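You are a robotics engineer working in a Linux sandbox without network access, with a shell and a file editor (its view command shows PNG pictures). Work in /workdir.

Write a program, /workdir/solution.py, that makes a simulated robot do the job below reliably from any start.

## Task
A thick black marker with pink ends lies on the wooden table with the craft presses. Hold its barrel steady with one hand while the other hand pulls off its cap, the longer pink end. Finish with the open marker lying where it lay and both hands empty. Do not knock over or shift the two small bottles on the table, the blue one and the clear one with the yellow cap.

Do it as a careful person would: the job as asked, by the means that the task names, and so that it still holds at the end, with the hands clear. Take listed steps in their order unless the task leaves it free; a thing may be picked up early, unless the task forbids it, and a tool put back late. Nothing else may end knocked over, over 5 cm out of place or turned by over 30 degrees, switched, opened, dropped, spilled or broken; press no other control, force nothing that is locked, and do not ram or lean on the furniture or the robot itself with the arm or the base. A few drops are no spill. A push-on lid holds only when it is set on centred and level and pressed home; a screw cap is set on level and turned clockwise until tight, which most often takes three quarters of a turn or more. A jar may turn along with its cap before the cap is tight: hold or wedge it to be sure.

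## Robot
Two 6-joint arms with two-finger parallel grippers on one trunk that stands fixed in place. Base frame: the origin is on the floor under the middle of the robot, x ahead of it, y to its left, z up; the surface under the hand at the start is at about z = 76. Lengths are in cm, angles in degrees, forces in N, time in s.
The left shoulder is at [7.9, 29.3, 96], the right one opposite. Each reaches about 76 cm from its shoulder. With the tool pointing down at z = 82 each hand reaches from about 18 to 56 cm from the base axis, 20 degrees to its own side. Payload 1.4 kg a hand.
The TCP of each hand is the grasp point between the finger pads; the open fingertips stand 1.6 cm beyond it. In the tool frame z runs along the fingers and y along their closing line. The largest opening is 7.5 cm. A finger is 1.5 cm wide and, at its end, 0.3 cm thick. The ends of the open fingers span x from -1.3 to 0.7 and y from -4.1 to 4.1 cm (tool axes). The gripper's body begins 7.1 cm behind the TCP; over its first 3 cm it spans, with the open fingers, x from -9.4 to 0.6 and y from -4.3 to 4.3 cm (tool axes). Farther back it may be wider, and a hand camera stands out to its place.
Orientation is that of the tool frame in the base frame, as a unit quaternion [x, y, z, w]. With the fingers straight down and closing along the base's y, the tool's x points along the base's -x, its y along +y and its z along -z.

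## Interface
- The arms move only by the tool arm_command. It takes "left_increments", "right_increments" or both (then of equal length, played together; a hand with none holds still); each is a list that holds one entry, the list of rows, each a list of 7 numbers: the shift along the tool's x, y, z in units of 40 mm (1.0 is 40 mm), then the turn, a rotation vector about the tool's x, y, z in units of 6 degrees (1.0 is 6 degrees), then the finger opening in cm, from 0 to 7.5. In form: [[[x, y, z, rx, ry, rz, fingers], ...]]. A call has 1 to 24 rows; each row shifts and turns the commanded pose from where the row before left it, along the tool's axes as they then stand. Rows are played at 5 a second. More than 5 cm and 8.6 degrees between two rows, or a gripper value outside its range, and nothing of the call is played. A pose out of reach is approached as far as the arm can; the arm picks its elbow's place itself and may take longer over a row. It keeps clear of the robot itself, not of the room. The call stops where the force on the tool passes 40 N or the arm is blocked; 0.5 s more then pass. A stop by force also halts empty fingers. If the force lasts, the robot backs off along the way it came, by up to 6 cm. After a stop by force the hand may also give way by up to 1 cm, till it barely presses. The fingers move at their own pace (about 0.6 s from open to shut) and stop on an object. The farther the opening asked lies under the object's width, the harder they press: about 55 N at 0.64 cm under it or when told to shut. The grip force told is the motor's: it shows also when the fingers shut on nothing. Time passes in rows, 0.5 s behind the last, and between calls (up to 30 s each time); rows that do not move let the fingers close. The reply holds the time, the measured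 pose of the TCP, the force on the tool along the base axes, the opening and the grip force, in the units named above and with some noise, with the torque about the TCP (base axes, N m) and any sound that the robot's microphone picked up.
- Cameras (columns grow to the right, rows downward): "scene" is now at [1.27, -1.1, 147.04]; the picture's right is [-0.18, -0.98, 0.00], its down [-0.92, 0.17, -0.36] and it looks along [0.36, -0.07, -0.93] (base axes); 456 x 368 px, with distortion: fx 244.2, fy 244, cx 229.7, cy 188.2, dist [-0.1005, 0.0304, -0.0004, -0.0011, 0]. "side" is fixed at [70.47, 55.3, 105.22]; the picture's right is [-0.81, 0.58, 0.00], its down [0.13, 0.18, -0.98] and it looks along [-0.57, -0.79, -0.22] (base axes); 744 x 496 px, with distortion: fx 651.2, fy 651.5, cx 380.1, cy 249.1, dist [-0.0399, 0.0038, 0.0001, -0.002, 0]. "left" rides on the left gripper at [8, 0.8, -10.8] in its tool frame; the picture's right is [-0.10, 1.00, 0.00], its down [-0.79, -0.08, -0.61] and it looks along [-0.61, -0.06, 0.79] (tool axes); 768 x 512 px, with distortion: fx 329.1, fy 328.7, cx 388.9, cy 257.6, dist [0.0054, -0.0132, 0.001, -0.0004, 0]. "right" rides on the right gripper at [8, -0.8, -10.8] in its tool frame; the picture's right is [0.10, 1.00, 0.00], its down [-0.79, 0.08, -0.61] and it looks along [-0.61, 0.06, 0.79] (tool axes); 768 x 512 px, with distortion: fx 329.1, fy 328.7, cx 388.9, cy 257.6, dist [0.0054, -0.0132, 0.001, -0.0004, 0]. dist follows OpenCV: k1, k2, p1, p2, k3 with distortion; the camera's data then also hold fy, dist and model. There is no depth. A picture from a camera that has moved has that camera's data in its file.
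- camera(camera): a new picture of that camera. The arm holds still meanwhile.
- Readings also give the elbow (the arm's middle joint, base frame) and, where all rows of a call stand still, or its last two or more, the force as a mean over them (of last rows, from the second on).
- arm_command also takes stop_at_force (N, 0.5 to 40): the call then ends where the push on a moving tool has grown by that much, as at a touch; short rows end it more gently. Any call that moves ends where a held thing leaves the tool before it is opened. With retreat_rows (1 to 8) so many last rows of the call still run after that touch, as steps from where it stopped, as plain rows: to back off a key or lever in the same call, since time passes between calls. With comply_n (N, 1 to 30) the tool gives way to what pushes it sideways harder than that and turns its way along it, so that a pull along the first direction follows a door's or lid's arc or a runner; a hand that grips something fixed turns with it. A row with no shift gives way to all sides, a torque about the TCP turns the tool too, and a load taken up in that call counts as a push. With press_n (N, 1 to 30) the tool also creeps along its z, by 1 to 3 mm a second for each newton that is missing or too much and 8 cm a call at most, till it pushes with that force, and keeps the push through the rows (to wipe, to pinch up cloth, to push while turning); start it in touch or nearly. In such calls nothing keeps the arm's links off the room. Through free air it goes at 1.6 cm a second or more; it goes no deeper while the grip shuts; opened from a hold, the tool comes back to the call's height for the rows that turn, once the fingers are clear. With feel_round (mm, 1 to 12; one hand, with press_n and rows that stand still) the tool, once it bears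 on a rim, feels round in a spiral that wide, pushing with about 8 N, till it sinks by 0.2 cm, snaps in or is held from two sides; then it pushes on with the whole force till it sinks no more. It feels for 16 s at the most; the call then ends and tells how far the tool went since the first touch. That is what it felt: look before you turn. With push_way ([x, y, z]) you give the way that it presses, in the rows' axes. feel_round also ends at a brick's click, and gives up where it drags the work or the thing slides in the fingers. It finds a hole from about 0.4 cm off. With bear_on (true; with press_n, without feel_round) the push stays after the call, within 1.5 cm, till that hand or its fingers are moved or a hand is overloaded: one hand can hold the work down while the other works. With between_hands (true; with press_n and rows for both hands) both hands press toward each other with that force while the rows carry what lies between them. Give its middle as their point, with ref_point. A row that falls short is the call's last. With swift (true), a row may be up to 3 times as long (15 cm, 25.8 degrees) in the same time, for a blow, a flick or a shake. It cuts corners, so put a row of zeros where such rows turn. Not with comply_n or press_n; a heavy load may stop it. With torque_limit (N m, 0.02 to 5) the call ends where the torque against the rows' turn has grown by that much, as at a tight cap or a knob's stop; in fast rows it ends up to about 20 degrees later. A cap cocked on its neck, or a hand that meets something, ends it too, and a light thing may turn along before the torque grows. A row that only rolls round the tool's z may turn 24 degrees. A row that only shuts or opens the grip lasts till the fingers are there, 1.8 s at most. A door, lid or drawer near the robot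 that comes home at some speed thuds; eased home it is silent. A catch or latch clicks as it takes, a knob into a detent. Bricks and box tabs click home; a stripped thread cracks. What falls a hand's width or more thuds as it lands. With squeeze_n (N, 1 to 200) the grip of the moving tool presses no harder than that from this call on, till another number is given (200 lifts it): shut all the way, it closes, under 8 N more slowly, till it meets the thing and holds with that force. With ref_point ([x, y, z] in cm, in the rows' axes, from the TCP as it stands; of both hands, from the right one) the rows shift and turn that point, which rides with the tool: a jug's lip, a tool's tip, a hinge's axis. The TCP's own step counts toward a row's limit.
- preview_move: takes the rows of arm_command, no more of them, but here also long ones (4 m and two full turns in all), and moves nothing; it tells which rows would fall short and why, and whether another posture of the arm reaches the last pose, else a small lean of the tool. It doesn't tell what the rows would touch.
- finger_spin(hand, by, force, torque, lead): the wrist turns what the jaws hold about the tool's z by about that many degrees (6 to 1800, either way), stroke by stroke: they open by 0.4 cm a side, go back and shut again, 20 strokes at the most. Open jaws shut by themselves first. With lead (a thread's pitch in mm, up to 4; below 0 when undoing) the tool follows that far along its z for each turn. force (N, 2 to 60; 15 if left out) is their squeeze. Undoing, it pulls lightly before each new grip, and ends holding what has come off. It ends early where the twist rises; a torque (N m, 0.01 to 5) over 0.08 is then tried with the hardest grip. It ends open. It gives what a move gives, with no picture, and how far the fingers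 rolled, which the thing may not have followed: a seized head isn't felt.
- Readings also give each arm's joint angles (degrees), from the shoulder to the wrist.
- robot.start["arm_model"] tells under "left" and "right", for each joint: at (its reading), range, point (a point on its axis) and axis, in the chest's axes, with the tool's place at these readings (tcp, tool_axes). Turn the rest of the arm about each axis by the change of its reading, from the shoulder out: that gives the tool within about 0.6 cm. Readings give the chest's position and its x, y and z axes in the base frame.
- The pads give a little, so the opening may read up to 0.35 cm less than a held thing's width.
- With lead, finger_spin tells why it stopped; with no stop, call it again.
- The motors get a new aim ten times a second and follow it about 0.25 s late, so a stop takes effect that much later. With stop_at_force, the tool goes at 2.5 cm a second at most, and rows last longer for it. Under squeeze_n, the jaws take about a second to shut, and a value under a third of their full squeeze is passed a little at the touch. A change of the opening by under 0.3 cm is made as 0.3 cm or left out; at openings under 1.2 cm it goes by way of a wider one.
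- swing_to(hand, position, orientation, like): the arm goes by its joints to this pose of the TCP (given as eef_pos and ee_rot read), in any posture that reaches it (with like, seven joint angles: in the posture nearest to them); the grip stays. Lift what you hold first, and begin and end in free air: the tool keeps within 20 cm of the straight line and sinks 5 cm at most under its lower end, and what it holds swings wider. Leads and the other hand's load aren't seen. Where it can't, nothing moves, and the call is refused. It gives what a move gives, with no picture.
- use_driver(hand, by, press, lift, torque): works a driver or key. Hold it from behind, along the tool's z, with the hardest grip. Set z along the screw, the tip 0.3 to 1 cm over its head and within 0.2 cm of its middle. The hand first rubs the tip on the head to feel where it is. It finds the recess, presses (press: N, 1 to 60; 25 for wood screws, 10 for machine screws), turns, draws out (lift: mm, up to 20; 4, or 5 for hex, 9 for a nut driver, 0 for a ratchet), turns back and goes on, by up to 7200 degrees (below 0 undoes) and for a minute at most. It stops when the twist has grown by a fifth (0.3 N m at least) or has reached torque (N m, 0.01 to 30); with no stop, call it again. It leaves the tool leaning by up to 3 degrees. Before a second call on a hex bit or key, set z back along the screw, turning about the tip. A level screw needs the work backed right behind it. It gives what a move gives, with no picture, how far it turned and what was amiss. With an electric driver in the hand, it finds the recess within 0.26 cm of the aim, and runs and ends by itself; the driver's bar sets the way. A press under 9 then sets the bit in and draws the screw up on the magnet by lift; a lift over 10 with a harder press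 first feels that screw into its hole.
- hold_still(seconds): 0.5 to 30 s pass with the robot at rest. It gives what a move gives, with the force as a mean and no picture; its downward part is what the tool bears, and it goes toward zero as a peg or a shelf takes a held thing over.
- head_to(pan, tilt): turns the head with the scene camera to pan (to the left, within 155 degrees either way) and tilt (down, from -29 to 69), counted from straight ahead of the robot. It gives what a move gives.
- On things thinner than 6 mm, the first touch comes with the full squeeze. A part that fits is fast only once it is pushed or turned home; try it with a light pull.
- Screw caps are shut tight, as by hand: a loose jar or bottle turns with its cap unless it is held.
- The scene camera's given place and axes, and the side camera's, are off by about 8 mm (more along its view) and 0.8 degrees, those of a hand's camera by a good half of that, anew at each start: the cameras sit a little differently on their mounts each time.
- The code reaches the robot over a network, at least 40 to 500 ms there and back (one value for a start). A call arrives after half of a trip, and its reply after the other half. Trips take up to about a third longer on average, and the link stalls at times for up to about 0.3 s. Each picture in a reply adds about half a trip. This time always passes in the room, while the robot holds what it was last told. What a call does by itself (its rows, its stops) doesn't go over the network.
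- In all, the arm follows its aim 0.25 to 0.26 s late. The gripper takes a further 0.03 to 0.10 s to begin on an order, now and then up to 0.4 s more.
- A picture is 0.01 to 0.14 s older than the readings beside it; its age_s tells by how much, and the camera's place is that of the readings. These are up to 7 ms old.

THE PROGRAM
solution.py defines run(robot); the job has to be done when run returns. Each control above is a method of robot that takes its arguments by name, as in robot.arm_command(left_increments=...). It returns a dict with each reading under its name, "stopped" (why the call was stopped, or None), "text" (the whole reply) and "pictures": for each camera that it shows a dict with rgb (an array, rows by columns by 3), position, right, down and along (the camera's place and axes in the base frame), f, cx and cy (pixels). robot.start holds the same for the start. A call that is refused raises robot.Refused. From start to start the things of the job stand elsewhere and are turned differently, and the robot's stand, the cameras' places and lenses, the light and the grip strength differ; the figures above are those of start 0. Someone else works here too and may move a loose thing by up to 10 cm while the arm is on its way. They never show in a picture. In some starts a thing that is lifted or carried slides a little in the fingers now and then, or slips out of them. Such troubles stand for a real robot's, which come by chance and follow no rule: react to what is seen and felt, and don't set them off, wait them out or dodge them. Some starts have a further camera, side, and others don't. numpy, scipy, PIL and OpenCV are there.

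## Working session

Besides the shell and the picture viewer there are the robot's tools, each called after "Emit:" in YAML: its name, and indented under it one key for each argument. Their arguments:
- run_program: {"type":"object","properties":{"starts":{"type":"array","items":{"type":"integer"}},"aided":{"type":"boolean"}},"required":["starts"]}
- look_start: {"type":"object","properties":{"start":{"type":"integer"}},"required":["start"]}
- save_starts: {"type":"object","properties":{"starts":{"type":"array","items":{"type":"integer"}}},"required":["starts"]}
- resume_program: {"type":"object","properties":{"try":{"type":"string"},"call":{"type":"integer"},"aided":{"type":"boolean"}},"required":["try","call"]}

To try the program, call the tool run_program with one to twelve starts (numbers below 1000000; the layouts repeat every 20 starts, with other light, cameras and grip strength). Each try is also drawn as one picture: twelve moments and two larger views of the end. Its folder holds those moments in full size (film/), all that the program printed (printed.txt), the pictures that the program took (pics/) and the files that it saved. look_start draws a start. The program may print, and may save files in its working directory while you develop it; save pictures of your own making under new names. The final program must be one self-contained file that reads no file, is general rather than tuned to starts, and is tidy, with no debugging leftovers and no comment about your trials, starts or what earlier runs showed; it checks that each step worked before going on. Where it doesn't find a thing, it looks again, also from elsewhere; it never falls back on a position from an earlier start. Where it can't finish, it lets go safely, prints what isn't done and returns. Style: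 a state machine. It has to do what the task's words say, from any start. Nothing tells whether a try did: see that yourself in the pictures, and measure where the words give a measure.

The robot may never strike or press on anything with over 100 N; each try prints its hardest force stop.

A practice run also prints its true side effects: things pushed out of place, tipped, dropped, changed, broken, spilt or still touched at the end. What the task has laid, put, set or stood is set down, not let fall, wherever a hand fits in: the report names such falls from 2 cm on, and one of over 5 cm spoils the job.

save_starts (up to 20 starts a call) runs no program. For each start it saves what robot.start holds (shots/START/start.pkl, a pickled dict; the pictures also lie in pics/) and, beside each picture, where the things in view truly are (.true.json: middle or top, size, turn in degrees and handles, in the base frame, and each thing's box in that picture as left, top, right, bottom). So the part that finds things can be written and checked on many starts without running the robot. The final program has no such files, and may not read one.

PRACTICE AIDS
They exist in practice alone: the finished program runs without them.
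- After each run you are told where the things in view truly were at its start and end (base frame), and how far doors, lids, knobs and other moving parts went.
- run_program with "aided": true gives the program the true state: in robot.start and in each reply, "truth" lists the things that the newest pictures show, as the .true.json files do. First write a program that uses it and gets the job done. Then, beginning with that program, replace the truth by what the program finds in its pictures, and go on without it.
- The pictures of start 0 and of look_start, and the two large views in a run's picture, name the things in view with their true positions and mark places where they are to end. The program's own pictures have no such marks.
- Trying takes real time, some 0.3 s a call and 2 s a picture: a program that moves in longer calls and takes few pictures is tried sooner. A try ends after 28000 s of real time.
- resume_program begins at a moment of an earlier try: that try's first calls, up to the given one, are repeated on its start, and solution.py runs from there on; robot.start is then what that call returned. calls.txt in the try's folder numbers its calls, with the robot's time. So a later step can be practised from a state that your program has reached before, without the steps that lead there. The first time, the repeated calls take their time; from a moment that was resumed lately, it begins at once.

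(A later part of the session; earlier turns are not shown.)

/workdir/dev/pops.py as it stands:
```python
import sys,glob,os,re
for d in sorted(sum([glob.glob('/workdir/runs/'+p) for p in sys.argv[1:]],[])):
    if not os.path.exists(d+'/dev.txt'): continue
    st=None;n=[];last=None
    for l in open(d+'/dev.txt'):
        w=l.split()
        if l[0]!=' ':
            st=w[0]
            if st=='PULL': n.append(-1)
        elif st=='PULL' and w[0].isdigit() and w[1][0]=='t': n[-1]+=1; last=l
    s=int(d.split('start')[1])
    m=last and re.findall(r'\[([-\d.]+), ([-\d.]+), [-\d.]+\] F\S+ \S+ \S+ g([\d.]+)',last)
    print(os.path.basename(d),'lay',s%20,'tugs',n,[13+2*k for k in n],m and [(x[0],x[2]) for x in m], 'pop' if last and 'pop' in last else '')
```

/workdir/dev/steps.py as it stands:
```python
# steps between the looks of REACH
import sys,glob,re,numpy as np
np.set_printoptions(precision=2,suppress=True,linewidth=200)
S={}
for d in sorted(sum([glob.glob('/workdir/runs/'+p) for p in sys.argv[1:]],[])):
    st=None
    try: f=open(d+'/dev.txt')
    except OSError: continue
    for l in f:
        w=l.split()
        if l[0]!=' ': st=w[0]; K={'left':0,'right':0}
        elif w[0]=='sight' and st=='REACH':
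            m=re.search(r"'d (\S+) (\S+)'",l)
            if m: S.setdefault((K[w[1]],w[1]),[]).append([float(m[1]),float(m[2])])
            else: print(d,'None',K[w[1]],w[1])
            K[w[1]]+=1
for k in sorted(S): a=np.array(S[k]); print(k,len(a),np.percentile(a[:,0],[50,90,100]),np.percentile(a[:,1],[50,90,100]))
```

Emit:
run_program:
  starts: [112,121,124,113,117,118]

```text
start 112: the program ran to its end; ended at 125 s after 94 calls; force stops 0; side effects: none; picture: runs/026_start112/film.png
truly, at the start (base frame, cm): art marker middle [33.0, 6.1, 77.0], turned -180.0 degrees; ink refill bottle middle [36.7, -19.1, 82.4], turned 137.0 degrees; sample bottle middle [39.0, 25.0, 80.1], turned 180.0 degrees; lid middle [36.7, -19.1, 88.3], turned 137.0 degrees; lid middle [39.0, 25.0, 83.8], turned 180.0 degrees; marker cap middle [33.0, 11.2, 77.0], turned -180.0 degrees; carded strawberry bag middle [55.0, -14.5, 76.2], turned -91.0 degrees; gift tag middle [52.0, 26.0, 76.0], turned -94.0 degrees; cat postcard middle [55.0, 0.0, 76.0], turned 179.0 degrees; mushroom postcard middle [55.0, 12.5, 76.0], turned -180.0 degrees; stamp card middle [52.0, 38.0, 76.0], turned -89.0 degrees; carded bear bag middle [55.0, -27.0, 76.2], turned -92.0 degrees; gift tag middle [63.0, 26.0, 76.0], turned -85.0 degrees; stamp card middle [63.0, 38.0, 76.0], turned -93.0 degrees; heart badge middle [50.5, -41.5, 76.3], turned 161.0 degrees; red ink pad middle [51.0, 53.0, 76.7], turned -90.0 degrees
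truly, at the end (base frame, cm): art marker middle [33.1, 5.9, 76.9], turned 179.0 degrees; ink refill bottle middle [36.7, -19.1, 82.4], turned 137.0 degrees; sample bottle middle [39.0, 25.0, 80.1], turned 180.0 degrees; mushroom badge middle [50.5, -50.0, 76.3], turned 151.0 degrees; red ink pad middle [51.0, 53.0, 76.7], turned -90.0 degrees; lid middle [39.0, 25.0, 83.8], turned 180.0 degrees; heart badge middle [50.5, -41.5, 76.3], turned 161.0 degrees; finished work tray middle [35.0, -72.0, 77.7], turned -90.0 degrees; stamp card middle [52.0, 38.0, 76.0], turned -89.0 degrees; lid middle [36.7, -19.1, 88.3], turned 137.0 degrees; cat badge middle [59.0, -50.0, 76.3], turned -166.0 degrees; fish badge middle [59.0, -41.5, 76.3], turned 156.0 degrees; thank you stamp middle [62.0, 53.0, 79.7], turned -90.0 degrees; pencil middle [58.0, 64.0, 76.3], turned 178.0 degrees; plain kraft notebook middle [57.0, -67.0, 76.6], turned -88.0 degrees; gift tag middle [52.0, 26.0, 76.0], turned -94.0 degrees
Done: the cap is off and the open marker lies where it lay.

start 121: the program ran to its end; ended at 166 s after 99 calls; force stops 0; side effects: none; picture: runs/026_start121/film.png
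truly, at the start (base frame, cm): art marker middle [33.0, 1.1, 77.0], turned 180.0 degrees; ink refill bottle middle [36.2, -21.5, 82.4], turned 93.0 degrees; sample bottle middle [39.0, 20.0, 80.1], turned 180.0 degrees; lid middle [36.2, -21.5, 88.3], turned 93.0 degrees; lid middle [39.0, 20.0, 83.8], turned 180.0 degrees; marker cap middle [33.0, 6.2, 77.0], turned 180.0 degrees; carded strawberry bag middle [55.0, -19.5, 76.2], turned -91.0 degrees; cat postcard middle [55.0, -5.0, 76.0], turned 179.0 degrees; gift tag middle [52.0, 21.0, 76.0], turned -94.0 degrees; carded bear bag middle [55.0, -32.0, 76.2], turned -92.0 degrees; mushroom postcard middle [55.0, 7.5, 76.0], turned -180.0 degrees; stamp card middle [52.0, 33.0, 76.0], turned -89.0 degrees; heart badge middle [50.5, -46.5, 76.3], turned 161.0 degrees; gift tag middle [63.0, 21.0, 76.0], turned -85.0 degrees; fish badge middle [59.0, -46.5, 76.3], turned 155.0 degrees; stamp card middle [63.0, 33.0, 76.0], turned -93.0 degrees
truly, at the end (base frame, cm): art marker middle [33.0, 0.6, 76.9], turned -179.0 degrees; ink refill bottle middle [36.2, -21.5, 82.4], turned 93.0 degrees; sample bottle middle [39.0, 20.0, 80.1], turned 180.0 degrees; heart badge middle [50.5, -46.5, 76.3], turned 161.0 degrees; red ink pad middle [51.0, 48.0, 76.7], turned -90.0 degrees; mushroom badge middle [50.5, -55.0, 76.3], turned 151.0 degrees; lid middle [36.2, -21.5, 88.3], turned 93.0 degrees; lid middle [39.0, 20.0, 83.8], turned 180.0 degrees; stamp card middle [52.0, 33.0, 76.0], turned -89.0 degrees; finished work tray middle [35.0, -77.0, 77.7], turned -90.0 degrees; cloud sticker pack middle [31.0, 76.6, 76.9], turned -90.0 degrees; fish badge middle [59.0, -46.5, 76.3], turned 155.0 degrees; cat badge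 middle [59.0, -55.0, 76.3], turned -166.0 degrees; pencil middle [58.0, 59.0, 76.3], turned 178.0 degrees; thank you stamp middle [62.0, 48.0, 79.7], turned -90.0 degrees; pencil middle [58.0, 62.6, 76.3], turned -178.0 degrees
Done: the cap is off and the open marker lies where it lay.

start 124: the program ran to its end; ended at 160 s after 96 calls; force stops 0; side effects: none; picture: runs/026_start124/film.png
truly, at the start (base frame, cm): art marker middle [33.0, 1.1, 77.0], turned 180.0 degrees; ink refill bottle middle [33.3, -25.0, 82.4], turned 117.0 degrees; sample bottle middle [39.0, 20.0, 80.1], turned 180.0 degrees; lid middle [33.3, -25.0, 88.3], turned 117.0 degrees; lid middle [39.0, 20.0, 83.8], turned 180.0 degrees; marker cap middle [33.0, 6.2, 77.0], turned 180.0 degrees; carded strawberry bag middle [55.0, -19.5, 76.2], turned -91.0 degrees; cat postcard middle [55.0, -5.0, 76.0], turned 179.0 degrees; carded bear bag middle [55.0, -32.0, 76.2], turned -92.0 degrees; gift tag middle [52.0, 21.0, 76.0], turned -94.0 degrees; mushroom postcard middle [55.0, 7.5, 76.0], turned -180.0 degrees; stamp card middle [52.0, 33.0, 76.0], turned -89.0 degrees; heart badge middle [50.5, -46.5, 76.3], turned 161.0 degrees; gift tag middle [63.0, 21.0, 76.0], turned -85.0 degrees; fish badge middle [59.0, -46.5, 76.3], turned 155.0 degrees; stamp card middle [63.0, 33.0, 76.0], turned -93.0 degrees
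truly, at the end (base frame, cm): art marker middle [33.0, 0.4, 76.9], turned -179.0 degrees; ink refill bottle middle [33.3, -25.0, 82.4], turned 117.0 degrees; sample bottle middle [39.0, 20.0, 80.1], turned 180.0 degrees; lid middle [33.3, -25.0, 88.3], turned 117.0 degrees; heart badge middle [50.5, -46.5, 76.3], turned 161.0 degrees; red ink pad middle [51.0, 48.0, 76.7], turned -90.0 degrees; mushroom badge middle [50.5, -55.0, 76.3], turned 151.0 degrees; lid middle [39.0, 20.0, 83.8], turned 180.0 degrees; stamp card middle [52.0, 33.0, 76.0], turned -89.0 degrees; fish badge middle [59.0, -46.5, 76.3], turned 155.0 degrees; cat badge middle [59.0, -55.0, 76.3], turned -166.0 degrees; pencil middle [58.0, 59.0, 76.3], turned 178.0 degrees; finished work tray middle [35.0, -77.0, 77.7], turned -90.0 degrees; carded bear bag middle [55.0, -32.0, 76.2], turned -92.0 degrees; thank you stamp middle [62.0, 48.0, 79.7], turned -90.0 degrees; pencil middle [58.0, 62.6, 76.3], turned -178.0 degrees
Done: the cap is off and the open marker lies where it lay.

start 113: the program ran to its end; ended at 69 s after 50 calls; force stops 0; side effects: none; picture: runs/026_start113/film.png
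truly, at the start (base frame, cm): art marker middle [38.0, -3.9, 77.0], turned 180.0 degrees; ink refill bottle middle [44.6, -30.2, 82.4], turned -63.0 degrees; sample bottle middle [44.0, 15.0, 80.1], turned 180.0 degrees; lid middle [44.6, -30.2, 88.3], turned -63.0 degrees; lid middle [44.0, 15.0, 83.8], turned 180.0 degrees; marker cap middle [38.0, 1.2, 77.0], turned 180.0 degrees; cat postcard middle [60.0, -10.0, 76.0], turned 179.0 degrees; carded strawberry bag middle [60.0, -24.5, 76.2], turned -91.0 degrees; mushroom postcard middle [60.0, 2.5, 76.0], turned -180.0 degrees; carded bear bag middle [60.0, -37.0, 76.2], turned -92.0 degrees; gift tag middle [57.0, 16.0, 76.0], turned -94.0 degrees; stamp card middle [57.0, 28.0, 76.0], turned -89.0 degrees; heart badge middle [55.5, -51.5, 76.3], turned 161.0 degrees
truly, at the end (base frame, cm): art marker middle [37.8, -3.7, 76.9], turned -179.0 degrees; ink refill bottle middle [44.6, -30.2, 82.4], turned -63.0 degrees; sample bottle middle [44.0, 15.0, 80.1], turned 180.0 degrees; lid middle [44.6, -30.2, 88.3], turned -63.0 degrees; cloud sticker pack middle [36.0, 71.6, 76.9], turned -90.0 degrees; heart badge middle [55.5, -51.5, 76.3], turned 161.0 degrees; red ink pad middle [56.0, 43.0, 76.7], turned -90.0 degrees; mushroom badge middle [55.5, -60.0, 76.3], turned 151.0 degrees; restock tray middle [36.0, 77.0, 77.0], turned -90.0 degrees; carded bear bag middle [60.0, -37.0, 76.2], turned -92.0 degrees; pencil middle [63.0, 54.0, 76.3], turned 178.0 degrees; fish badge middle [64.0, -51.5, 76.3], turned 155.0 degrees; pencil middle [63.0, 57.6, 76.3], turned -178.0 degrees; fish memo block middle [57.0, 71.0, 77.1], turned -86.0 degrees; finished work tray middle [40.0, -82.0, 77.7], turned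 -90.0 degrees; flower sticker pack middle [36.0, 82.4, 76.9], turned -90.0 degrees
Done: the cap is off and the open marker lies where it lay.

start 117: the program ran to its end; ended at 66 s after 48 calls; force stops 0; side effects: none; picture: runs/026_start117/film.png
truly, at the start (base frame, cm): art marker middle [33.0, 1.1, 77.0], turned 180.0 degrees; ink refill bottle middle [44.3, -24.2, 82.4], turned 3.0 degrees; sample bottle middle [39.0, 20.0, 80.1], turned 180.0 degrees; lid middle [39.0, 20.0, 83.8], turned 180.0 degrees; marker cap middle [33.0, 6.2, 77.0], turned 180.0 degrees; lid middle [44.3, -24.2, 88.3], turned 3.0 degrees; gift tag middle [52.0, 21.0, 76.0], turned -94.0 degrees; mushroom postcard middle [55.0, 7.5, 76.0], turned -180.0 degrees; stamp card middle [52.0, 33.0, 76.0], turned -89.0 degrees; cat postcard middle [55.0, -5.0, 76.0], turned 179.0 degrees; gift tag middle [63.0, 21.0, 76.0], turned -85.0 degrees; carded strawberry bag middle [55.0, -19.5, 76.2], turned -91.0 degrees; stamp card middle [63.0, 33.0, 76.0], turned -93.0 degrees; carded bear bag middle [55.0, -32.0, 76.2], turned -92.0 degrees; red ink pad middle [51.0, 48.0, 76.7], turned -90.0 degrees; thank you stamp middle [62.0, 48.0, 79.7], turned -90.0 degrees
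truly, at the end (base frame, cm): art marker middle [32.8, 1.4, 76.9], turned -179.0 degrees; ink refill bottle middle [44.3, -24.2, 82.4], turned 3.0 degrees; sample bottle middle [39.0, 20.0, 80.1], turned 180.0 degrees; red ink pad middle [51.0, 48.0, 76.7], turned -90.0 degrees; heart badge middle [50.5, -46.5, 76.3], turned 161.0 degrees; mushroom badge middle [50.5, -55.0, 76.3], turned 151.0 degrees; lid middle [44.3, -24.2, 88.3], turned 3.0 degrees; lid middle [39.0, 20.0, 83.8], turned 180.0 degrees; stamp card middle [52.0, 33.0, 76.0], turned -89.0 degrees; finished work tray middle [35.0, -77.0, 77.7], turned -90.0 degrees; cloud sticker pack middle [31.0, 76.6, 76.9], turned -90.0 degrees; fish badge middle [59.0, -46.5, 76.3], turned 155.0 degrees; cat badge middle [59.0, -55.0, 76.3], turned -166.0 degrees; pencil middle [58.0, 59.0, 76.3], turned 178.0 degrees; thank you stamp middle [62.0, 48.0, 79.7], turned -90.0 degrees; pencil middle [58.0, 62.6, 76.3], turned -178.0 degrees
Done: the cap is off and the open marker lies where it lay.

start 118: the program ran to its end; ended at 62 s after 48 calls; force stops 0; side effects: none; picture: runs/026_start118/film.png
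truly, at the start (base frame, cm): art marker middle [33.0, 6.1, 77.0], turned 180.0 degrees; ink refill bottle middle [40.3, -18.5, 82.4], turned -92.0 degrees; sample bottle middle [39.0, 25.0, 80.1], turned 180.0 degrees; lid middle [39.0, 25.0, 83.8], turned 180.0 degrees; lid middle [40.3, -18.5, 88.3], turned -92.0 degrees; marker cap middle [33.0, 11.2, 77.0], turned 180.0 degrees; gift tag middle [52.0, 26.0, 76.0], turned -94.0 degrees; stamp card middle [52.0, 38.0, 76.0], turned -89.0 degrees; mushroom postcard middle [55.0, 12.5, 76.0], turned -180.0 degrees; cat postcard middle [55.0, 0.0, 76.0], turned 179.0 degrees; carded strawberry bag middle [55.0, -14.5, 76.2], turned -91.0 degrees; gift tag middle [63.0, 26.0, 76.0], turned -85.0 degrees; stamp card middle [63.0, 38.0, 76.0], turned -93.0 degrees; red ink pad middle [51.0, 53.0, 76.7], turned -90.0 degrees; carded bear bag middle [55.0, -27.0, 76.2], turned -92.0 degrees
truly, at the end (base frame, cm): art marker middle [33.4, 6.0, 76.9], turned -180.0 degrees; ink refill bottle middle [40.3, -18.5, 82.4], turned -92.0 degrees; sample bottle middle [39.0, 25.0, 80.1], turned 180.0 degrees; red ink pad middle [51.0, 53.0, 76.7], turned -90.0 degrees; mushroom badge middle [50.5, -50.0, 76.3], turned 151.0 degrees; lid middle [39.0, 25.0, 83.8], turned 180.0 degrees; heart badge middle [50.5, -41.5, 76.3], turned 161.0 degrees; finished work tray middle [35.0, -72.0, 77.7], turned -90.0 degrees; stamp card middle [52.0, 38.0, 76.0], turned -89.0 degrees; lid middle [40.3, -18.5, 88.3], turned -92.0 degrees; cat badge middle [59.0, -50.0, 76.3], turned -166.0 degrees; thank you stamp middle [62.0, 53.0, 79.7], turned -90.0 degrees; fish badge middle [59.0, -41.5, 76.3], turned 155.0 degrees; pencil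 middle [58.0, 64.0, 76.3], turned 178.0 degrees; gift tag middle [52.0, 26.0, 76.0], turned -94.0 degrees; plain kraft notebook middle [57.0, -67.0, 76.6], turned -88.0 degrees
Done: the cap is off and the open marker lies where it lay.
```

```bash
cd /workdir; ls runs | tail -7; python dev/steps.py '026*'; python dev/pops.py '026*'; grep -c '!!' runs/026*/dev.txt; ls runs/026_start112 runs/026_start112/film; awk 'length>105' prog.py; python -c "import ast;ast.parse(open('prog.py').read());print('ok')"
```

```text
025_start70
026_start112
026_start113
026_start117
026_start118
026_start121
026_start124
(0, 'left') 6 [1.07 2.   2.68] [1.55 3.75 5.3 ]
(0, 'right') 6 [1.07 1.98 2.64] [1.5  3.05 3.8 ]
(1, 'left') 6 [0.46 0.82 1.06] [0.4 0.8 0.8]
(1, 'right') 6 [0.39 0.91 1.  ] [0.25 0.8  0.8 ]
(2, 'left') 6 [0.18 0.27 0.3 ] [0. 0. 0.]
(2, 'right') 6 [0.19 0.3  0.35] [0. 0. 0.]
026_start112 lay 12 tugs [3] [19] [('31.87', '1.84'), ('31.84', '1.72')] pop
026_start113 lay 13 tugs [5] [23] [('38.02', '1.99'), ('37.59', '1.86')] pop
026_start117 lay 17 tugs [3] [19] [('32.99', '1.98'), ('32.69', '1.85')] pop
026_start118 lay 18 tugs [3] [19] [('33.32', '1.96'), ('33.13', '1.85')] pop
026_start121 lay 1 tugs [7] [27] [('30.8', '1.77'), ('31.26', '1.73')] pop
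026_start124 lay 4 tugs [5] [23] [('30.95', '1.98'), ('30.32', '1.73')] pop
runs/026_start112/dev.txt:0
runs/026_start113/dev.txt:0
runs/026_start117/dev.txt:0
runs/026_start118/dev.txt:0
runs/026_start121/dev.txt:0
runs/026_start124/dev.txt:0
runs/026_start112:
calls.txt
dev.txt
film
film.png
log.pkl.gz
pics
printed.txt
solution.py

runs/026_start112/film:
00_0s.png
01_13s.png
02_15s.png
03_31s.png
04_40s.png
05_53s.png
06_64s.png
07_81s.png
08_93s.png
09_100s.png
10_112s.png
11_125s.png
ok
```

View /workdir/runs/026_start112/film.png

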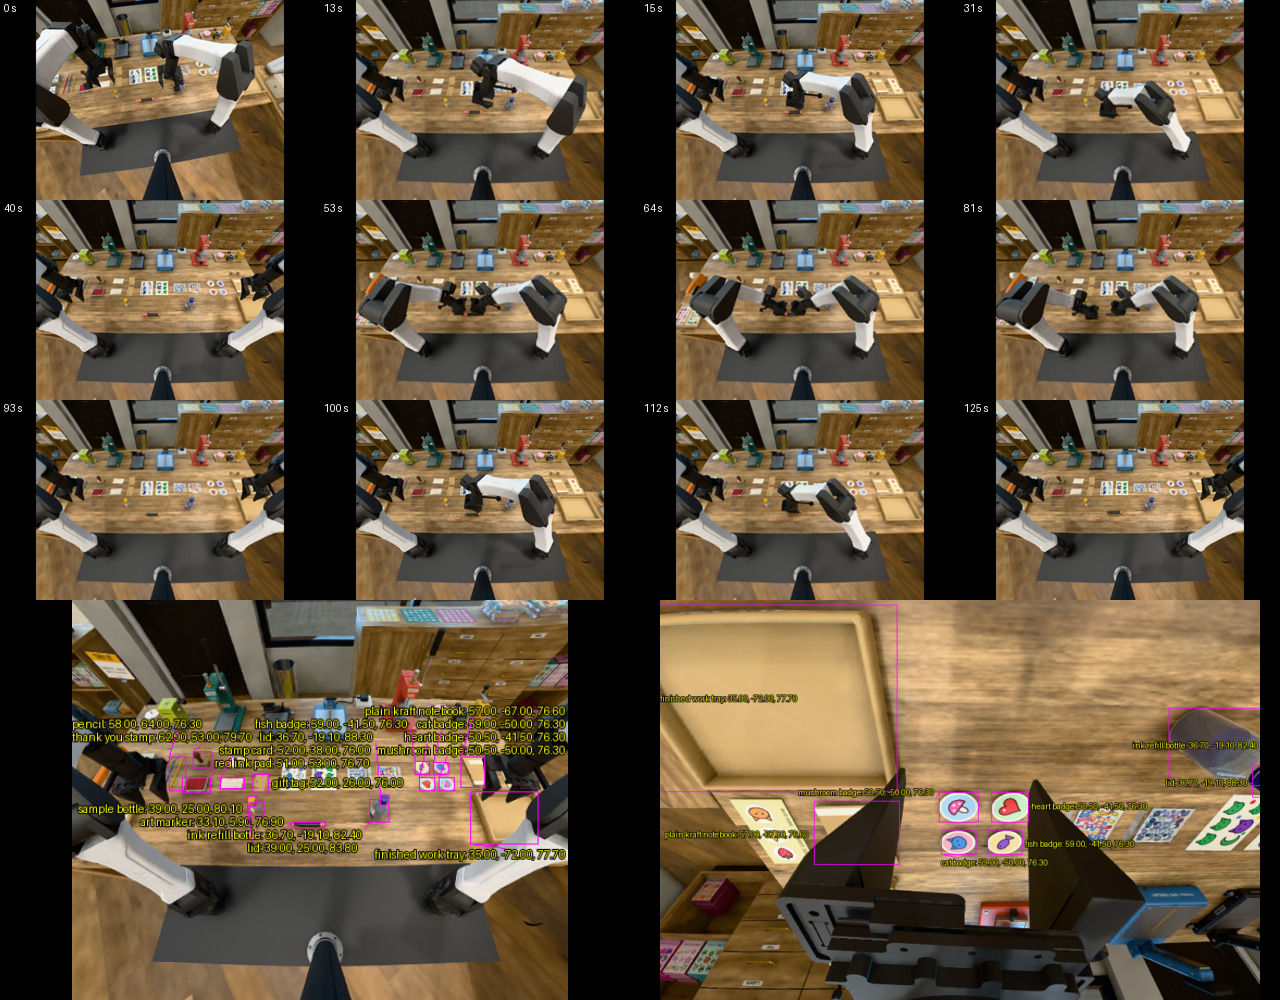

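```bash
cd /workdir; cp prog.py dev/prog_v8.py; cp prog.py solution.py; python - <<'E'
import ast,re,collections
s=open('solution.py').read(); t=ast.parse(s)
names=set()
for n in ast.walk(t):
    if isinstance(n,(ast.FunctionDef,ast.ClassDef)): names.add(n.name)
    if isinstance(n,ast.Name) and isinstance(n.ctx,ast.Store): names.add(n.id)
    if isinstance(n,ast.alias): names.add(n.asname or n.name)
print('used once:',[n for n in names if len(re.findall(r'\b'+n+r'\b',s))<2])
print('suspicious:',re.findall(r'truth|open\(|pickle|start \d+|trial|debug',s))
E
md5sum prog.py solution.py; wc -l solution.py
```

```text
used once: []
suspicious: []
8a104c4c5b47a51196cf65ef3042392e  prog.py
8a104c4c5b47a51196cf65ef3042392e  solution.py
893 solution.py
```

Emit:
run_program:
  starts: [1201,2312,3404,4506,5600,6702,7803,8905,9107,10208,11309,12410]

```text
start 1201: the program ran to its end; ended at 134 s after 95 calls; force stops 0; side effects: none; picture: runs/027_start1201/film.png
truly, at the start (base frame, cm): art marker middle [33.0, 1.1, 77.0], turned 180.0 degrees; ink refill bottle middle [36.2, -21.5, 82.4], turned 93.0 degrees; sample bottle middle [39.0, 20.0, 80.1], turned 180.0 degrees; lid middle [36.2, -21.5, 88.3], turned 93.0 degrees; lid middle [39.0, 20.0, 83.8], turned 180.0 degrees; marker cap middle [33.0, 6.2, 77.0], turned 180.0 degrees; carded strawberry bag middle [55.0, -19.5, 76.2], turned -91.0 degrees; gift tag middle [52.0, 21.0, 76.0], turned -94.0 degrees; carded bear bag middle [55.0, -32.0, 76.2], turned -92.0 degrees; cat postcard middle [55.0, -5.0, 76.0], turned 179.0 degrees; stamp card middle [52.0, 33.0, 76.0], turned -89.0 degrees; mushroom postcard middle [55.0, 7.5, 76.0], turned -180.0 degrees; gift tag middle [63.0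, 21.0, 76.0], turned -85.0 degrees; heart badge middle [50.5, -46.5, 76.3], turned 161.0 degrees; stamp card middle [63.0, 33.0, 76.0], turned -93.0 degrees; red ink pad middle [51.0, 48.0, 76.7], turned -90.0 degrees
truly, at the end (base frame, cm): art marker middle [33.2, 0.8, 76.9], turned -180.0 degrees; ink refill bottle middle [36.2, -21.5, 82.4], turned 93.0 degrees; sample bottle middle [39.0, 20.0, 80.1], turned 180.0 degrees; heart badge middle [50.5, -46.5, 76.3], turned 161.0 degrees; mushroom badge middle [50.5, -55.0, 76.3], turned 151.0 degrees; red ink pad middle [51.0, 48.0, 76.7], turned -90.0 degrees; lid middle [36.2, -21.5, 88.3], turned 93.0 degrees; lid middle [39.0, 20.0, 83.8], turned 180.0 degrees; finished work tray middle [35.0, -77.0, 77.7], turned -90.0 degrees; stamp card middle [52.0, 33.0, 76.0], turned -89.0 degrees; cloud sticker pack middle [31.0, 76.6, 76.9], turned -90.0 degrees; fish badge middle [59.0, -46.5, 76.3], turned 155.0 degrees; cat badge middle [59.0, -55.0, 76.3], turned -166.0 degrees; pencil middle [58.0, 59.0, 76.3], turned 178.0 degrees; thank you stamp middle [62.0, 48.0, 79.7], turned -90.0 degrees; pencil middle [58.0, 62.6, 76.3], turned -178.0 degrees
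Done: the cap is off and the open marker lies where it lay.

start 2312: the program ran to its end; ended at 152 s after 97 calls; force stops 0; side effects: none; picture: runs/027_start2312/film.png
truly, at the start (base frame, cm): art marker middle [33.0, 6.1, 77.0], turned 180.0 degrees; ink refill bottle middle [36.7, -19.1, 82.4], turned 137.0 degrees; sample bottle middle [39.0, 25.0, 80.1], turned 180.0 degrees; lid middle [39.0, 25.0, 83.8], turned 180.0 degrees; lid middle [36.7, -19.1, 88.3], turned 137.0 degrees; marker cap middle [33.0, 11.2, 77.0], turned 180.0 degrees; gift tag middle [52.0, 26.0, 76.0], turned -94.0 degrees; mushroom postcard middle [55.0, 12.5, 76.0], turned -180.0 degrees; carded strawberry bag middle [55.0, -14.5, 76.2], turned -91.0 degrees; cat postcard middle [55.0, 0.0, 76.0], turned 179.0 degrees; stamp card middle [52.0, 38.0, 76.0], turned -89.0 degrees; gift tag middle [63.0, 26.0, 76.0], turned -85.0 degrees; carded bear bag middle [55.0, -27.0, 76.2], turned -92.0 degrees; stamp card middle [63.0, 38.0, 76.0], turned -93.0 degrees; red ink pad middle [51.0, 53.0, 76.7], turned -90.0 degrees; heart badge middle [50.5, -41.5, 76.3], turned 161.0 degrees
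truly, at the end (base frame, cm): art marker middle [33.1, 6.4, 76.9], turned 180.0 degrees; ink refill bottle middle [36.7, -19.1, 82.4], turned 137.0 degrees; sample bottle middle [39.0, 25.0, 80.1], turned 180.0 degrees; mushroom badge middle [50.5, -50.0, 76.3], turned 151.0 degrees; red ink pad middle [51.0, 53.0, 76.7], turned -90.0 degrees; heart badge middle [50.5, -41.5, 76.3], turned 161.0 degrees; lid middle [39.0, 25.0, 83.8], turned 180.0 degrees; finished work tray middle [35.0, -72.0, 77.7], turned -90.0 degrees; stamp card middle [52.0, 38.0, 76.0], turned -89.0 degrees; lid middle [36.7, -19.1, 88.3], turned 137.0 degrees; cat badge middle [59.0, -50.0, 76.3], turned -166.0 degrees; fish badge middle [59.0, -41.5, 76.3], turned 155.0 degrees; thank you stamp middle [62.0, 53.0, 79.7], turned -90.0 degrees; pencil middle [58.0, 64.0, 76.3], turned 178.0 degrees; plain kraft notebook middle [57.0, -67.0, 76.6], turned -88.0 degrees; gift tag middle [52.0, 26.0, 76.0], turned -94.0 degrees
Done: the cap is off and the open marker lies where it lay.

start 3404: the program ran to its end; ended at 72 s after 53 calls; force stops 0; side effects: none; picture: runs/027_start3404/film.png
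truly, at the start (base frame, cm): art marker middle [33.0, 1.1, 77.0], turned 180.0 degrees; ink refill bottle middle [33.3, -25.0, 82.4], turned 117.0 degrees; sample bottle middle [39.0, 20.0, 80.1], turned 180.0 degrees; lid middle [39.0, 20.0, 83.8], turned 180.0 degrees; marker cap middle [33.0, 6.2, 77.0], turned 180.0 degrees; lid middle [33.3, -25.0, 88.3], turned 117.0 degrees; gift tag middle [52.0, 21.0, 76.0], turned -94.0 degrees; mushroom postcard middle [55.0, 7.5, 76.0], turned -180.0 degrees; stamp card middle [52.0, 33.0, 76.0], turned -89.0 degrees; cat postcard middle [55.0, -5.0, 76.0], turned 179.0 degrees; gift tag middle [63.0, 21.0, 76.0], turned -85.0 degrees; stamp card middle [63.0, 33.0, 76.0], turned -93.0 degrees; carded strawberry bag middle [55.0, -19.5, 76.2], turned -91.0 degrees; red ink pad middle [51.0, 48.0, 76.7], turned -90.0 degrees; carded bear bag middle [55.0, -32.0, 76.2], turned -92.0 degrees; thank you stamp middle [62.0, 48.0, 79.7], turned -90.0 degrees
truly, at the end (base frame, cm): art marker middle [32.8, 1.2, 76.9], turned 180.0 degrees; ink refill bottle middle [33.3, -25.0, 82.4], turned 117.0 degrees; sample bottle middle [39.0, 20.0, 80.1], turned 180.0 degrees; lid middle [33.3, -25.0, 88.3], turned 117.0 degrees; heart badge middle [50.5, -46.5, 76.3], turned 161.0 degrees; red ink pad middle [51.0, 48.0, 76.7], turned -90.0 degrees; mushroom badge middle [50.5, -55.0, 76.3], turned 151.0 degrees; lid middle [39.0, 20.0, 83.8], turned 180.0 degrees; stamp card middle [52.0, 33.0, 76.0], turned -89.0 degrees; fish badge middle [59.0, -46.5, 76.3], turned 155.0 degrees; cloud sticker pack middle [31.0, 76.6, 76.9], turned -90.0 degrees; cat badge middle [59.0, -55.0, 76.3], turned -166.0 degrees; pencil middle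 [58.0, 59.0, 76.3], turned 178.0 degrees; finished work tray middle [35.0, -77.0, 77.7], turned -90.0 degrees; carded bear bag middle [55.0, -32.0, 76.2], turned -92.0 degrees; thank you stamp middle [62.0, 48.0, 79.7], turned -90.0 degrees
Done: the cap is off and the open marker lies where it lay.

start 4506: the program ran to its end; ended at 59 s after 50 calls; force stops 0; side effects: none; picture: runs/027_start4506/film.png
truly, at the start (base frame, cm): art marker middle [33.0, 1.1, 77.0], turned 180.0 degrees; ink refill bottle middle [39.9, -16.3, 82.4], turned -174.0 degrees; sample bottle middle [39.0, 20.0, 80.1], turned 180.0 degrees; lid middle [39.9, -16.3, 88.3], turned -174.0 degrees; lid middle [39.0, 20.0, 83.8], turned 180.0 degrees; marker cap middle [33.0, 6.2, 77.0], turned 180.0 degrees; gift tag middle [52.0, 21.0, 76.0], turned -94.0 degrees; carded strawberry bag middle [55.0, -19.5, 76.2], turned -91.0 degrees; cat postcard middle [55.0, -5.0, 76.0], turned 179.0 degrees; mushroom postcard middle [55.0, 7.5, 76.0], turned -180.0 degrees; stamp card middle [52.0, 33.0, 76.0], turned -89.0 degrees; carded bear bag middle [55.0, -32.0, 76.2], turned -92.0 degrees; gift tag middle [63.0, 21.0, 76.0], turned -85.0 degrees; stamp card middle [63.0, 33.0, 76.0], turned -93.0 degrees; heart badge middle [50.5, -46.5, 76.3], turned 161.0 degrees; red ink pad middle [51.0, 48.0, 76.7], turned -90.0 degrees
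truly, at the end (base frame, cm): art marker middle [32.8, 1.3, 76.9], turned -180.0 degrees; ink refill bottle middle [39.9, -16.3, 82.4], turned -174.0 degrees; sample bottle middle [39.0, 20.0, 80.1], turned 180.0 degrees; heart badge middle [50.5, -46.5, 76.3], turned 161.0 degrees; red ink pad middle [51.0, 48.0, 76.7], turned -90.0 degrees; mushroom badge middle [50.5, -55.0, 76.3], turned 151.0 degrees; lid middle [39.0, 20.0, 83.8], turned 180.0 degrees; cloud sticker pack middle [31.0, 76.6, 76.9], turned -90.0 degrees; stamp card middle [52.0, 33.0, 76.0], turned -89.0 degrees; finished work tray middle [35.0, -77.0, 77.7], turned -90.0 degrees; fish badge middle [59.0, -46.5, 76.3], turned 155.0 degrees; cat badge middle [59.0, -55.0, 76.3], turned -166.0 degrees; pencil middle [58.0, 59.0, 76.3], turned 178.0 degrees; lid middle [39.9, -16.3, 88.3], turned -174.0 degrees; thank you stamp middle [62.0, 48.0, 79.7], turned -90.0 degrees; pencil middle [58.0, 62.6, 76.3], turned -178.0 degrees
Done: the cap is off and the open marker lies where it lay.

start 5600: the program ran to its end; ended at 75 s after 52 calls; force stops 0; side effects: none; picture: runs/027_start5600/film.png
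truly, at the start (base frame, cm): art marker middle [33.0, 1.1, 77.0], turned 180.0 degrees; ink refill bottle middle [31.5, -39.9, 82.4], turned 53.0 degrees; sample bottle middle [39.0, 20.0, 80.1], turned 180.0 degrees; lid middle [39.0, 20.0, 83.8], turned 180.0 degrees; marker cap middle [33.0, 6.2, 77.0], turned 180.0 degrees; gift tag middle [52.0, 21.0, 76.0], turned -94.0 degrees; mushroom postcard middle [55.0, 7.5, 76.0], turned -180.0 degrees; stamp card middle [52.0, 33.0, 76.0], turned -89.0 degrees; lid middle [31.5, -39.9, 88.3], turned 53.0 degrees; cat postcard middle [55.0, -5.0, 76.0], turned 179.0 degrees; carded strawberry bag middle [55.0, -19.5, 76.2], turned -91.0 degrees; gift tag middle [63.0, 21.0, 76.0], turned -85.0 degrees; stamp card middle [63.0, 33.0, 76.0], turned -93.0 degrees; carded bear bag middle [55.0, -32.0, 76.2], turned -92.0 degrees; red ink pad middle [51.0, 48.0, 76.7], turned -90.0 degrees; thank you stamp middle [62.0, 48.0, 79.7], turned -90.0 degrees
truly, at the end (base frame, cm): art marker middle [32.6, 1.2, 76.9], turned -179.0 degrees; ink refill bottle middle [31.5, -39.9, 82.4], turned 53.0 degrees; sample bottle middle [39.0, 20.0, 80.1], turned 180.0 degrees; lid middle [31.5, -39.9, 88.3], turned 53.0 degrees; red ink pad middle [51.0, 48.0, 76.7], turned -90.0 degrees; heart badge middle [50.5, -46.5, 76.3], turned 161.0 degrees; mushroom badge middle [50.5, -55.0, 76.3], turned 151.0 degrees; lid middle [39.0, 20.0, 83.8], turned 180.0 degrees; stamp card middle [52.0, 33.0, 76.0], turned -89.0 degrees; finished work tray middle [35.0, -77.0, 77.7], turned -90.0 degrees; cloud sticker pack middle [31.0, 76.6, 76.9], turned -90.0 degrees; fish badge middle [59.0, -46.5, 76.3], turned 155.0 degrees; cat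 badge middle [59.0, -55.0, 76.3], turned -166.0 degrees; pencil middle [58.0, 59.0, 76.3], turned 178.0 degrees; thank you stamp middle [62.0, 48.0, 79.7], turned -90.0 degrees; pencil middle [58.0, 62.6, 76.3], turned -178.0 degrees
Done: the cap is off and the open marker lies where it lay.

start 6702: the program ran to its end; ended at 65 s after 48 calls; force stops 0; side effects: none; picture: runs/027_start6702/film.png
truly, at the start (base frame, cm): art marker middle [33.0, 1.1, 77.0], turned 180.0 degrees; ink refill bottle middle [36.4, -26.4, 82.4], turned 101.0 degrees; sample bottle middle [39.0, 20.0, 80.1], turned 180.0 degrees; lid middle [39.0, 20.0, 83.8], turned 180.0 degrees; lid middle [36.4, -26.4, 88.3], turned 101.0 degrees; marker cap middle [33.0, 6.2, 77.0], turned 180.0 degrees; gift tag middle [52.0, 21.0, 76.0], turned -94.0 degrees; mushroom postcard middle [55.0, 7.5, 76.0], turned -180.0 degrees; stamp card middle [52.0, 33.0, 76.0], turned -89.0 degrees; cat postcard middle [55.0, -5.0, 76.0], turned 179.0 degrees; carded strawberry bag middle [55.0, -19.5, 76.2], turned -91.0 degrees; gift tag middle [63.0, 21.0, 76.0], turned -85.0 degrees; carded bear bag middle [55.0, -32.0, 76.2], turned -92.0 degrees; stamp card middle [63.0, 33.0, 76.0], turned -93.0 degrees; red ink pad middle [51.0, 48.0, 76.7], turned -90.0 degrees; heart badge middle [50.5, -46.5, 76.3], turned 161.0 degrees
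truly, at the end (base frame, cm): art marker middle [33.2, 0.9, 76.9], turned 180.0 degrees; ink refill bottle middle [36.4, -26.4, 82.4], turned 101.0 degrees; sample bottle middle [39.0, 20.0, 80.1], turned 180.0 degrees; lid middle [36.4, -26.4, 88.3], turned 101.0 degrees; heart badge middle [50.5, -46.5, 76.3], turned 161.0 degrees; mushroom badge middle [50.5, -55.0, 76.3], turned 151.0 degrees; red ink pad middle [51.0, 48.0, 76.7], turned -90.0 degrees; lid middle [39.0, 20.0, 83.8], turned 180.0 degrees; stamp card middle [52.0, 33.0, 76.0], turned -89.0 degrees; fish badge middle [59.0, -46.5, 76.3], turned 155.0 degrees; cloud sticker pack middle [31.0, 76.6, 76.9], turned -90.0 degrees; finished work tray middle [35.0, -77.0, 77.7], turned -90.0 degrees; cat badge middle [59.0, -55.0, 76.3], turned -166.0 degrees; pencil middle [58.0, 59.0, 76.3], turned 178.0 degrees; carded bear bag middle [55.0, -32.0, 76.2], turned -92.0 degrees; thank you stamp middle [62.0, 48.0, 79.7], turned -90.0 degrees
Done: the cap is off and the open marker lies where it lay.

start 7803: the program ran to its end; ended at 78 s after 52 calls; force stops 0; side effects: none; picture: runs/027_start7803/film.png
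truly, at the start (base frame, cm): art marker middle [38.0, 1.1, 77.0], turned 180.0 degrees; ink refill bottle middle [45.7, -41.4, 82.4], turned 154.0 degrees; sample bottle middle [44.0, 20.0, 80.1], turned 180.0 degrees; lid middle [44.0, 20.0, 83.8], turned 180.0 degrees; marker cap middle [38.0, 6.2, 77.0], turned 180.0 degrees; lid middle [45.7, -41.4, 88.3], turned 154.0 degrees; gift tag middle [57.0, 21.0, 76.0], turned -94.0 degrees; carded strawberry bag middle [60.0, -19.5, 76.2], turned -91.0 degrees; mushroom postcard middle [60.0, 7.5, 76.0], turned -180.0 degrees; stamp card middle [57.0, 33.0, 76.0], turned -89.0 degrees; carded bear bag middle [60.0, -32.0, 76.2], turned -92.0 degrees; cat postcard middle [60.0, -5.0, 76.0], turned 179.0 degrees; gift tag middle [68.0, 21.0, 76.0], turned -85.0 degrees; heart badge middle [55.5, -46.5, 76.3], turned 161.0 degrees; stamp card middle [68.0, 33.0, 76.0], turned -93.0 degrees; red ink pad middle [56.0, 48.0, 76.7], turned -90.0 degrees
truly, at the end (base frame, cm): art marker middle [38.0, 1.4, 76.9], turned -180.0 degrees; ink refill bottle middle [45.7, -41.4, 82.4], turned 154.0 degrees; sample bottle middle [44.0, 20.0, 80.1], turned 180.0 degrees; lid middle [45.7, -41.4, 88.3], turned 154.0 degrees; red ink pad middle [56.0, 48.0, 76.7], turned -90.0 degrees; heart badge middle [55.5, -46.5, 76.3], turned 161.0 degrees; mushroom badge middle [55.5, -55.0, 76.3], turned 151.0 degrees; cloud sticker pack middle [36.0, 76.6, 76.9], turned -90.0 degrees; lid middle [44.0, 20.0, 83.8], turned 180.0 degrees; finished work tray middle [40.0, -77.0, 77.7], turned -90.0 degrees; stamp card middle [57.0, 33.0, 76.0], turned -89.0 degrees; pencil middle [63.0, 59.0, 76.3], turned 178.0 degrees; fish badge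 middle [64.0, -46.5, 76.3], turned 155.0 degrees; cat badge middle [64.0, -55.0, 76.3], turned -166.0 degrees; restock tray middle [36.0, 82.0, 77.0], turned -90.0 degrees; carded bear bag middle [60.0, -32.0, 76.2], turned -92.0 degrees
Done: the cap is off and the open marker lies where it lay.

start 8905: the program ran to its end; ended at 65 s after 50 calls; force stops 0; side effects: none; picture: runs/027_start8905/film.png
truly, at the start (base frame, cm): art marker middle [38.0, -3.9, 77.0], turned 180.0 degrees; ink refill bottle middle [42.7, -32.0, 82.4], turned -107.0 degrees; sample bottle middle [44.0, 15.0, 80.1], turned 180.0 degrees; lid middle [42.7, -32.0, 88.3], turned -107.0 degrees; lid middle [44.0, 15.0, 83.8], turned 180.0 degrees; marker cap middle [38.0, 1.2, 77.0], turned 180.0 degrees; cat postcard middle [60.0, -10.0, 76.0], turned 179.0 degrees; carded strawberry bag middle [60.0, -24.5, 76.2], turned -91.0 degrees; gift tag middle [57.0, 16.0, 76.0], turned -94.0 degrees; mushroom postcard middle [60.0, 2.5, 76.0], turned -180.0 degrees; carded bear bag middle [60.0, -37.0, 76.2], turned -92.0 degrees; stamp card middle [57.0, 28.0, 76.0], turned -89.0 degrees
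truly, at the end (base frame, cm): art marker middle [38.2, -3.9, 76.9], turned -180.0 degrees; ink refill bottle middle [42.7, -32.0, 82.4], turned -107.0 degrees; sample bottle middle [44.0, 15.0, 80.1], turned 180.0 degrees; lid middle [42.7, -32.0, 88.3], turned -107.0 degrees; cloud sticker pack middle [36.0, 71.6, 76.9], turned -90.0 degrees; heart badge middle [55.5, -51.5, 76.3], turned 161.0 degrees; red ink pad middle [56.0, 43.0, 76.7], turned -90.0 degrees; mushroom badge middle [55.5, -60.0, 76.3], turned 151.0 degrees; restock tray middle [36.0, 77.0, 77.0], turned -90.0 degrees; carded bear bag middle [60.0, -37.0, 76.2], turned -92.0 degrees; pencil middle [63.0, 54.0, 76.3], turned 178.0 degrees; fish badge middle [64.0, -51.5, 76.3], turned 155.0 degrees; pencil middle [63.0, 57.6, 76.3], turned -178.0 degrees; fish memo block middle [57.0, 71.0, 77.1], turned -86.0 degrees; flower sticker pack middle [36.0, 82.4, 76.9], turned -90.0 degrees; lid middle [44.0, 15.0, 83.8], turned 180.0 degrees
Done: the cap is off and the open marker lies where it lay.

start 9107: the program ran to its end; ended at 64 s after 46 calls; force stops 0; side effects: none; picture: runs/027_start9107/film.png
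truly, at the start (base frame, cm): art marker middle [33.0, 1.1, 77.0], turned 180.0 degrees; ink refill bottle middle [31.9, -31.7, 82.4], turned -27.0 degrees; sample bottle middle [39.0, 20.0, 80.1], turned 180.0 degrees; lid middle [31.9, -31.7, 88.3], turned -27.0 degrees; lid middle [39.0, 20.0, 83.8], turned 180.0 degrees; marker cap middle [33.0, 6.2, 77.0], turned 180.0 degrees; carded strawberry bag middle [55.0, -19.5, 76.2], turned -91.0 degrees; cat postcard middle [55.0, -5.0, 76.0], turned 179.0 degrees; carded bear bag middle [55.0, -32.0, 76.2], turned -92.0 degrees; gift tag middle [52.0, 21.0, 76.0], turned -94.0 degrees; mushroom postcard middle [55.0, 7.5, 76.0], turned -180.0 degrees; heart badge middle [50.5, -46.5, 76.3], turned 161.0 degrees; stamp card middle [52.0, 33.0, 76.0], turned -89.0 degrees
truly, at the end (base frame, cm): art marker middle [32.6, 1.0, 76.9], turned -180.0 degrees; ink refill bottle middle [31.9, -31.7, 82.4], turned -27.0 degrees; sample bottle middle [39.0, 20.0, 80.1], turned 180.0 degrees; lid middle [31.9, -31.7, 88.3], turned -27.0 degrees; red ink pad middle [51.0, 48.0, 76.7], turned -90.0 degrees; heart badge middle [50.5, -46.5, 76.3], turned 161.0 degrees; mushroom badge middle [50.5, -55.0, 76.3], turned 151.0 degrees; lid middle [39.0, 20.0, 83.8], turned 180.0 degrees; stamp card middle [52.0, 33.0, 76.0], turned -89.0 degrees; cloud sticker pack middle [31.0, 76.6, 76.9], turned -90.0 degrees; finished work tray middle [35.0, -77.0, 77.7], turned -90.0 degrees; pencil middle [58.0, 59.0, 76.3], turned 178.0 degrees; fish badge middle [59.0, -46.5, 76.3], turned 155.0 degrees; cat badge middle [59.0, -55.0, 76.3], turned -166.0 degrees; thank you stamp middle [62.0, 48.0, 79.7], turned -90.0 degrees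; pencil middle [58.0, 62.6, 76.3], turned -178.0 degrees
Done: the cap is off and the open marker lies where it lay.

start 10208: the program ran to its end; ended at 66 s after 48 calls; force stops 0; side effects: none; picture: runs/027_start10208/film.png
truly, at the start (base frame, cm): art marker middle [33.0, 1.1, 77.0], turned 180.0 degrees; ink refill bottle middle [43.0, -33.9, 82.4], turned -38.0 degrees; sample bottle middle [39.0, 20.0, 80.1], turned 180.0 degrees; marker cap middle [33.0, 6.2, 77.0], turned 180.0 degrees; lid middle [43.0, -33.9, 88.3], turned -38.0 degrees; lid middle [39.0, 20.0, 83.8], turned 180.0 degrees; carded strawberry bag middle [55.0, -19.5, 76.2], turned -91.0 degrees; cat postcard middle [55.0, -5.0, 76.0], turned 179.0 degrees; carded bear bag middle [55.0, -32.0, 76.2], turned -92.0 degrees; mushroom postcard middle [55.0, 7.5, 76.0], turned -180.0 degrees; gift tag middle [52.0, 21.0, 76.0], turned -94.0 degrees; heart badge middle [50.5, -46.5, 76.3], turned 161.0 degrees; stamp card middle [52.0, 33.0, 76.0], turned -89.0 degrees
truly, at the end (base frame, cm): art marker middle [33.3, 1.0, 76.9], turned 180.0 degrees; ink refill bottle middle [43.0, -33.9, 82.4], turned -38.0 degrees; sample bottle middle [39.0, 20.0, 80.1], turned 180.0 degrees; lid middle [43.0, -33.9, 88.3], turned -38.0 degrees; heart badge middle [50.5, -46.5, 76.3], turned 161.0 degrees; mushroom badge middle [50.5, -55.0, 76.3], turned 151.0 degrees; red ink pad middle [51.0, 48.0, 76.7], turned -90.0 degrees; cloud sticker pack middle [31.0, 76.6, 76.9], turned -90.0 degrees; fish badge middle [59.0, -46.5, 76.3], turned 155.0 degrees; lid middle [39.0, 20.0, 83.8], turned 180.0 degrees; stamp card middle [52.0, 33.0, 76.0], turned -89.0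 degrees; cat badge middle [59.0, -55.0, 76.3], turned -166.0 degrees; finished work tray middle [35.0, -77.0, 77.7], turned -90.0 degrees; pencil middle [58.0, 59.0, 76.3], turned 178.0 degrees; carded bear bag middle [55.0, -32.0, 76.2], turned -92.0 degrees; pencil middle [58.0, 62.6, 76.3], turned -178.0 degrees
Done: the cap is off and the open marker lies where it lay.

start 11309: the program ran to its end; ended at 61 s after 50 calls; force stops 0; side effects: none; picture: runs/027_start11309/film.png
truly, at the start (base frame, cm): art marker middle [33.0, 1.1, 77.0], turned 180.0 degrees; ink refill bottle middle [37.6, -42.6, 82.4], turned 111.0 degrees; sample bottle middle [39.0, 20.0, 80.1], turned 180.0 degrees; lid middle [39.0, 20.0, 83.8], turned 180.0 degrees; marker cap middle [33.0, 6.2, 77.0], turned 180.0 degrees; lid middle [37.6, -42.6, 88.3], turned 111.0 degrees; gift tag middle [52.0, 21.0, 76.0], turned -94.0 degrees; mushroom postcard middle [55.0, 7.5, 76.0], turned -180.0 degrees; carded strawberry bag middle [55.0, -19.5, 76.2], turned -91.0 degrees; cat postcard middle [55.0, -5.0, 76.0], turned 179.0 degrees; stamp card middle [52.0, 33.0, 76.0], turned -89.0 degrees; carded bear bag middle [55.0, -32.0, 76.2], turned -92.0 degrees; gift tag middle [63.0, 21.0, 76.0], turned -85.0 degrees; stamp card middle [63.0, 33.0, 76.0], turned -93.0 degrees
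truly, at the end (base frame, cm): art marker middle [32.9, 1.4, 76.9], turned 180.0 degrees; ink refill bottle middle [37.6, -42.6, 82.4], turned 111.0 degrees; sample bottle middle [39.0, 20.0, 80.1], turned 180.0 degrees; lid middle [37.6, -42.6, 88.3], turned 111.0 degrees; heart badge middle [50.5, -46.5, 76.3], turned 161.0 degrees; red ink pad middle [51.0, 48.0, 76.7], turned -90.0 degrees; mushroom badge middle [50.5, -55.0, 76.3], turned 151.0 degrees; cloud sticker pack middle [31.0, 76.6, 76.9], turned -90.0 degrees; lid middle [39.0, 20.0, 83.8], turned 180.0 degrees; stamp card middle [52.0, 33.0, 76.0], turned -89.0 degrees; fish badge middle [59.0, -46.5, 76.3], turned 155.0 degrees; finished work tray middle [35.0, -77.0, 77.7], turned -90.0 degrees; pencil middle [58.0, 59.0, 76.3], turned 178.0 degrees; cat badge middle [59.0, -55.0, 76.3], turned -166.0 degrees; thank you stamp middle [62.0, 48.0, 79.7], turned -90.0 degrees; pencil middle [58.0, 62.6, 76.3], turned -178.0 degrees
Done: the cap is off and the open marker lies where it lay.

start 12410: the program ran to its end; ended at 63 s after 51 calls; force stops 0; side effects: none; picture: runs/027_start12410/film.png
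truly, at the start (base frame, cm): art marker middle [38.0, 1.1, 77.0], turned 180.0 degrees; ink refill bottle middle [30.7, -25.2, 82.4], turned -131.0 degrees; sample bottle middle [44.0, 20.0, 80.1], turned 180.0 degrees; lid middle [30.7, -25.2, 88.3], turned -131.0 degrees; lid middle [44.0, 20.0, 83.8], turned 180.0 degrees; marker cap middle [38.0, 6.2, 77.0], turned 180.0 degrees; carded strawberry bag middle [60.0, -19.5, 76.2], turned -91.0 degrees; carded bear bag middle [60.0, -32.0, 76.2], turned -92.0 degrees; cat postcard middle [60.0, -5.0, 76.0], turned 179.0 degrees; gift tag middle [57.0, 21.0, 76.0], turned -94.0 degrees; mushroom postcard middle [60.0, 7.5, 76.0], turned -180.0 degrees; heart badge middle [55.5, -46.5, 76.3], turned 161.0 degrees; stamp card middle [57.0, 33.0, 76.0], turned -89.0 degrees; gift tag middle [68.0, 21.0, 76.0], turned -85.0 degrees; fish badge middle [64.0, -46.5, 76.3], turned 155.0 degrees
truly, at the end (base frame, cm): art marker middle [38.4, 1.3, 76.9], turned 180.0 degrees; ink refill bottle middle [30.7, -25.2, 82.4], turned -131.0 degrees; sample bottle middle [44.0, 20.0, 80.1], turned 180.0 degrees; lid middle [30.7, -25.2, 88.3], turned -131.0 degrees; heart badge middle [55.5, -46.5, 76.3], turned 161.0 degrees; mushroom badge middle [55.5, -55.0, 76.3], turned 151.0 degrees; red ink pad middle [56.0, 48.0, 76.7], turned -90.0 degrees; cloud sticker pack middle [36.0, 76.6, 76.9], turned -90.0 degrees; finished work tray middle [40.0, -77.0, 77.7], turned -90.0 degrees; lid middle [44.0, 20.0, 83.8], turned 180.0 degrees; stamp card middle [57.0, 33.0, 76.0], turned -89.0 degrees; restock tray middle [36.0, 82.0, 77.0], turned -90.0 degrees; fish badge middle [64.0, -46.5, 76.3], turned 155.0 degrees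; pencil middle [63.0, 59.0, 76.3], turned 178.0 degrees; cat badge middle [64.0, -55.0, 76.3], turned -166.0 degrees; pencil middle [63.0, 62.6, 76.3], turned -178.0 degrees
Done: the cap is off and the open marker lies where it lay.
```

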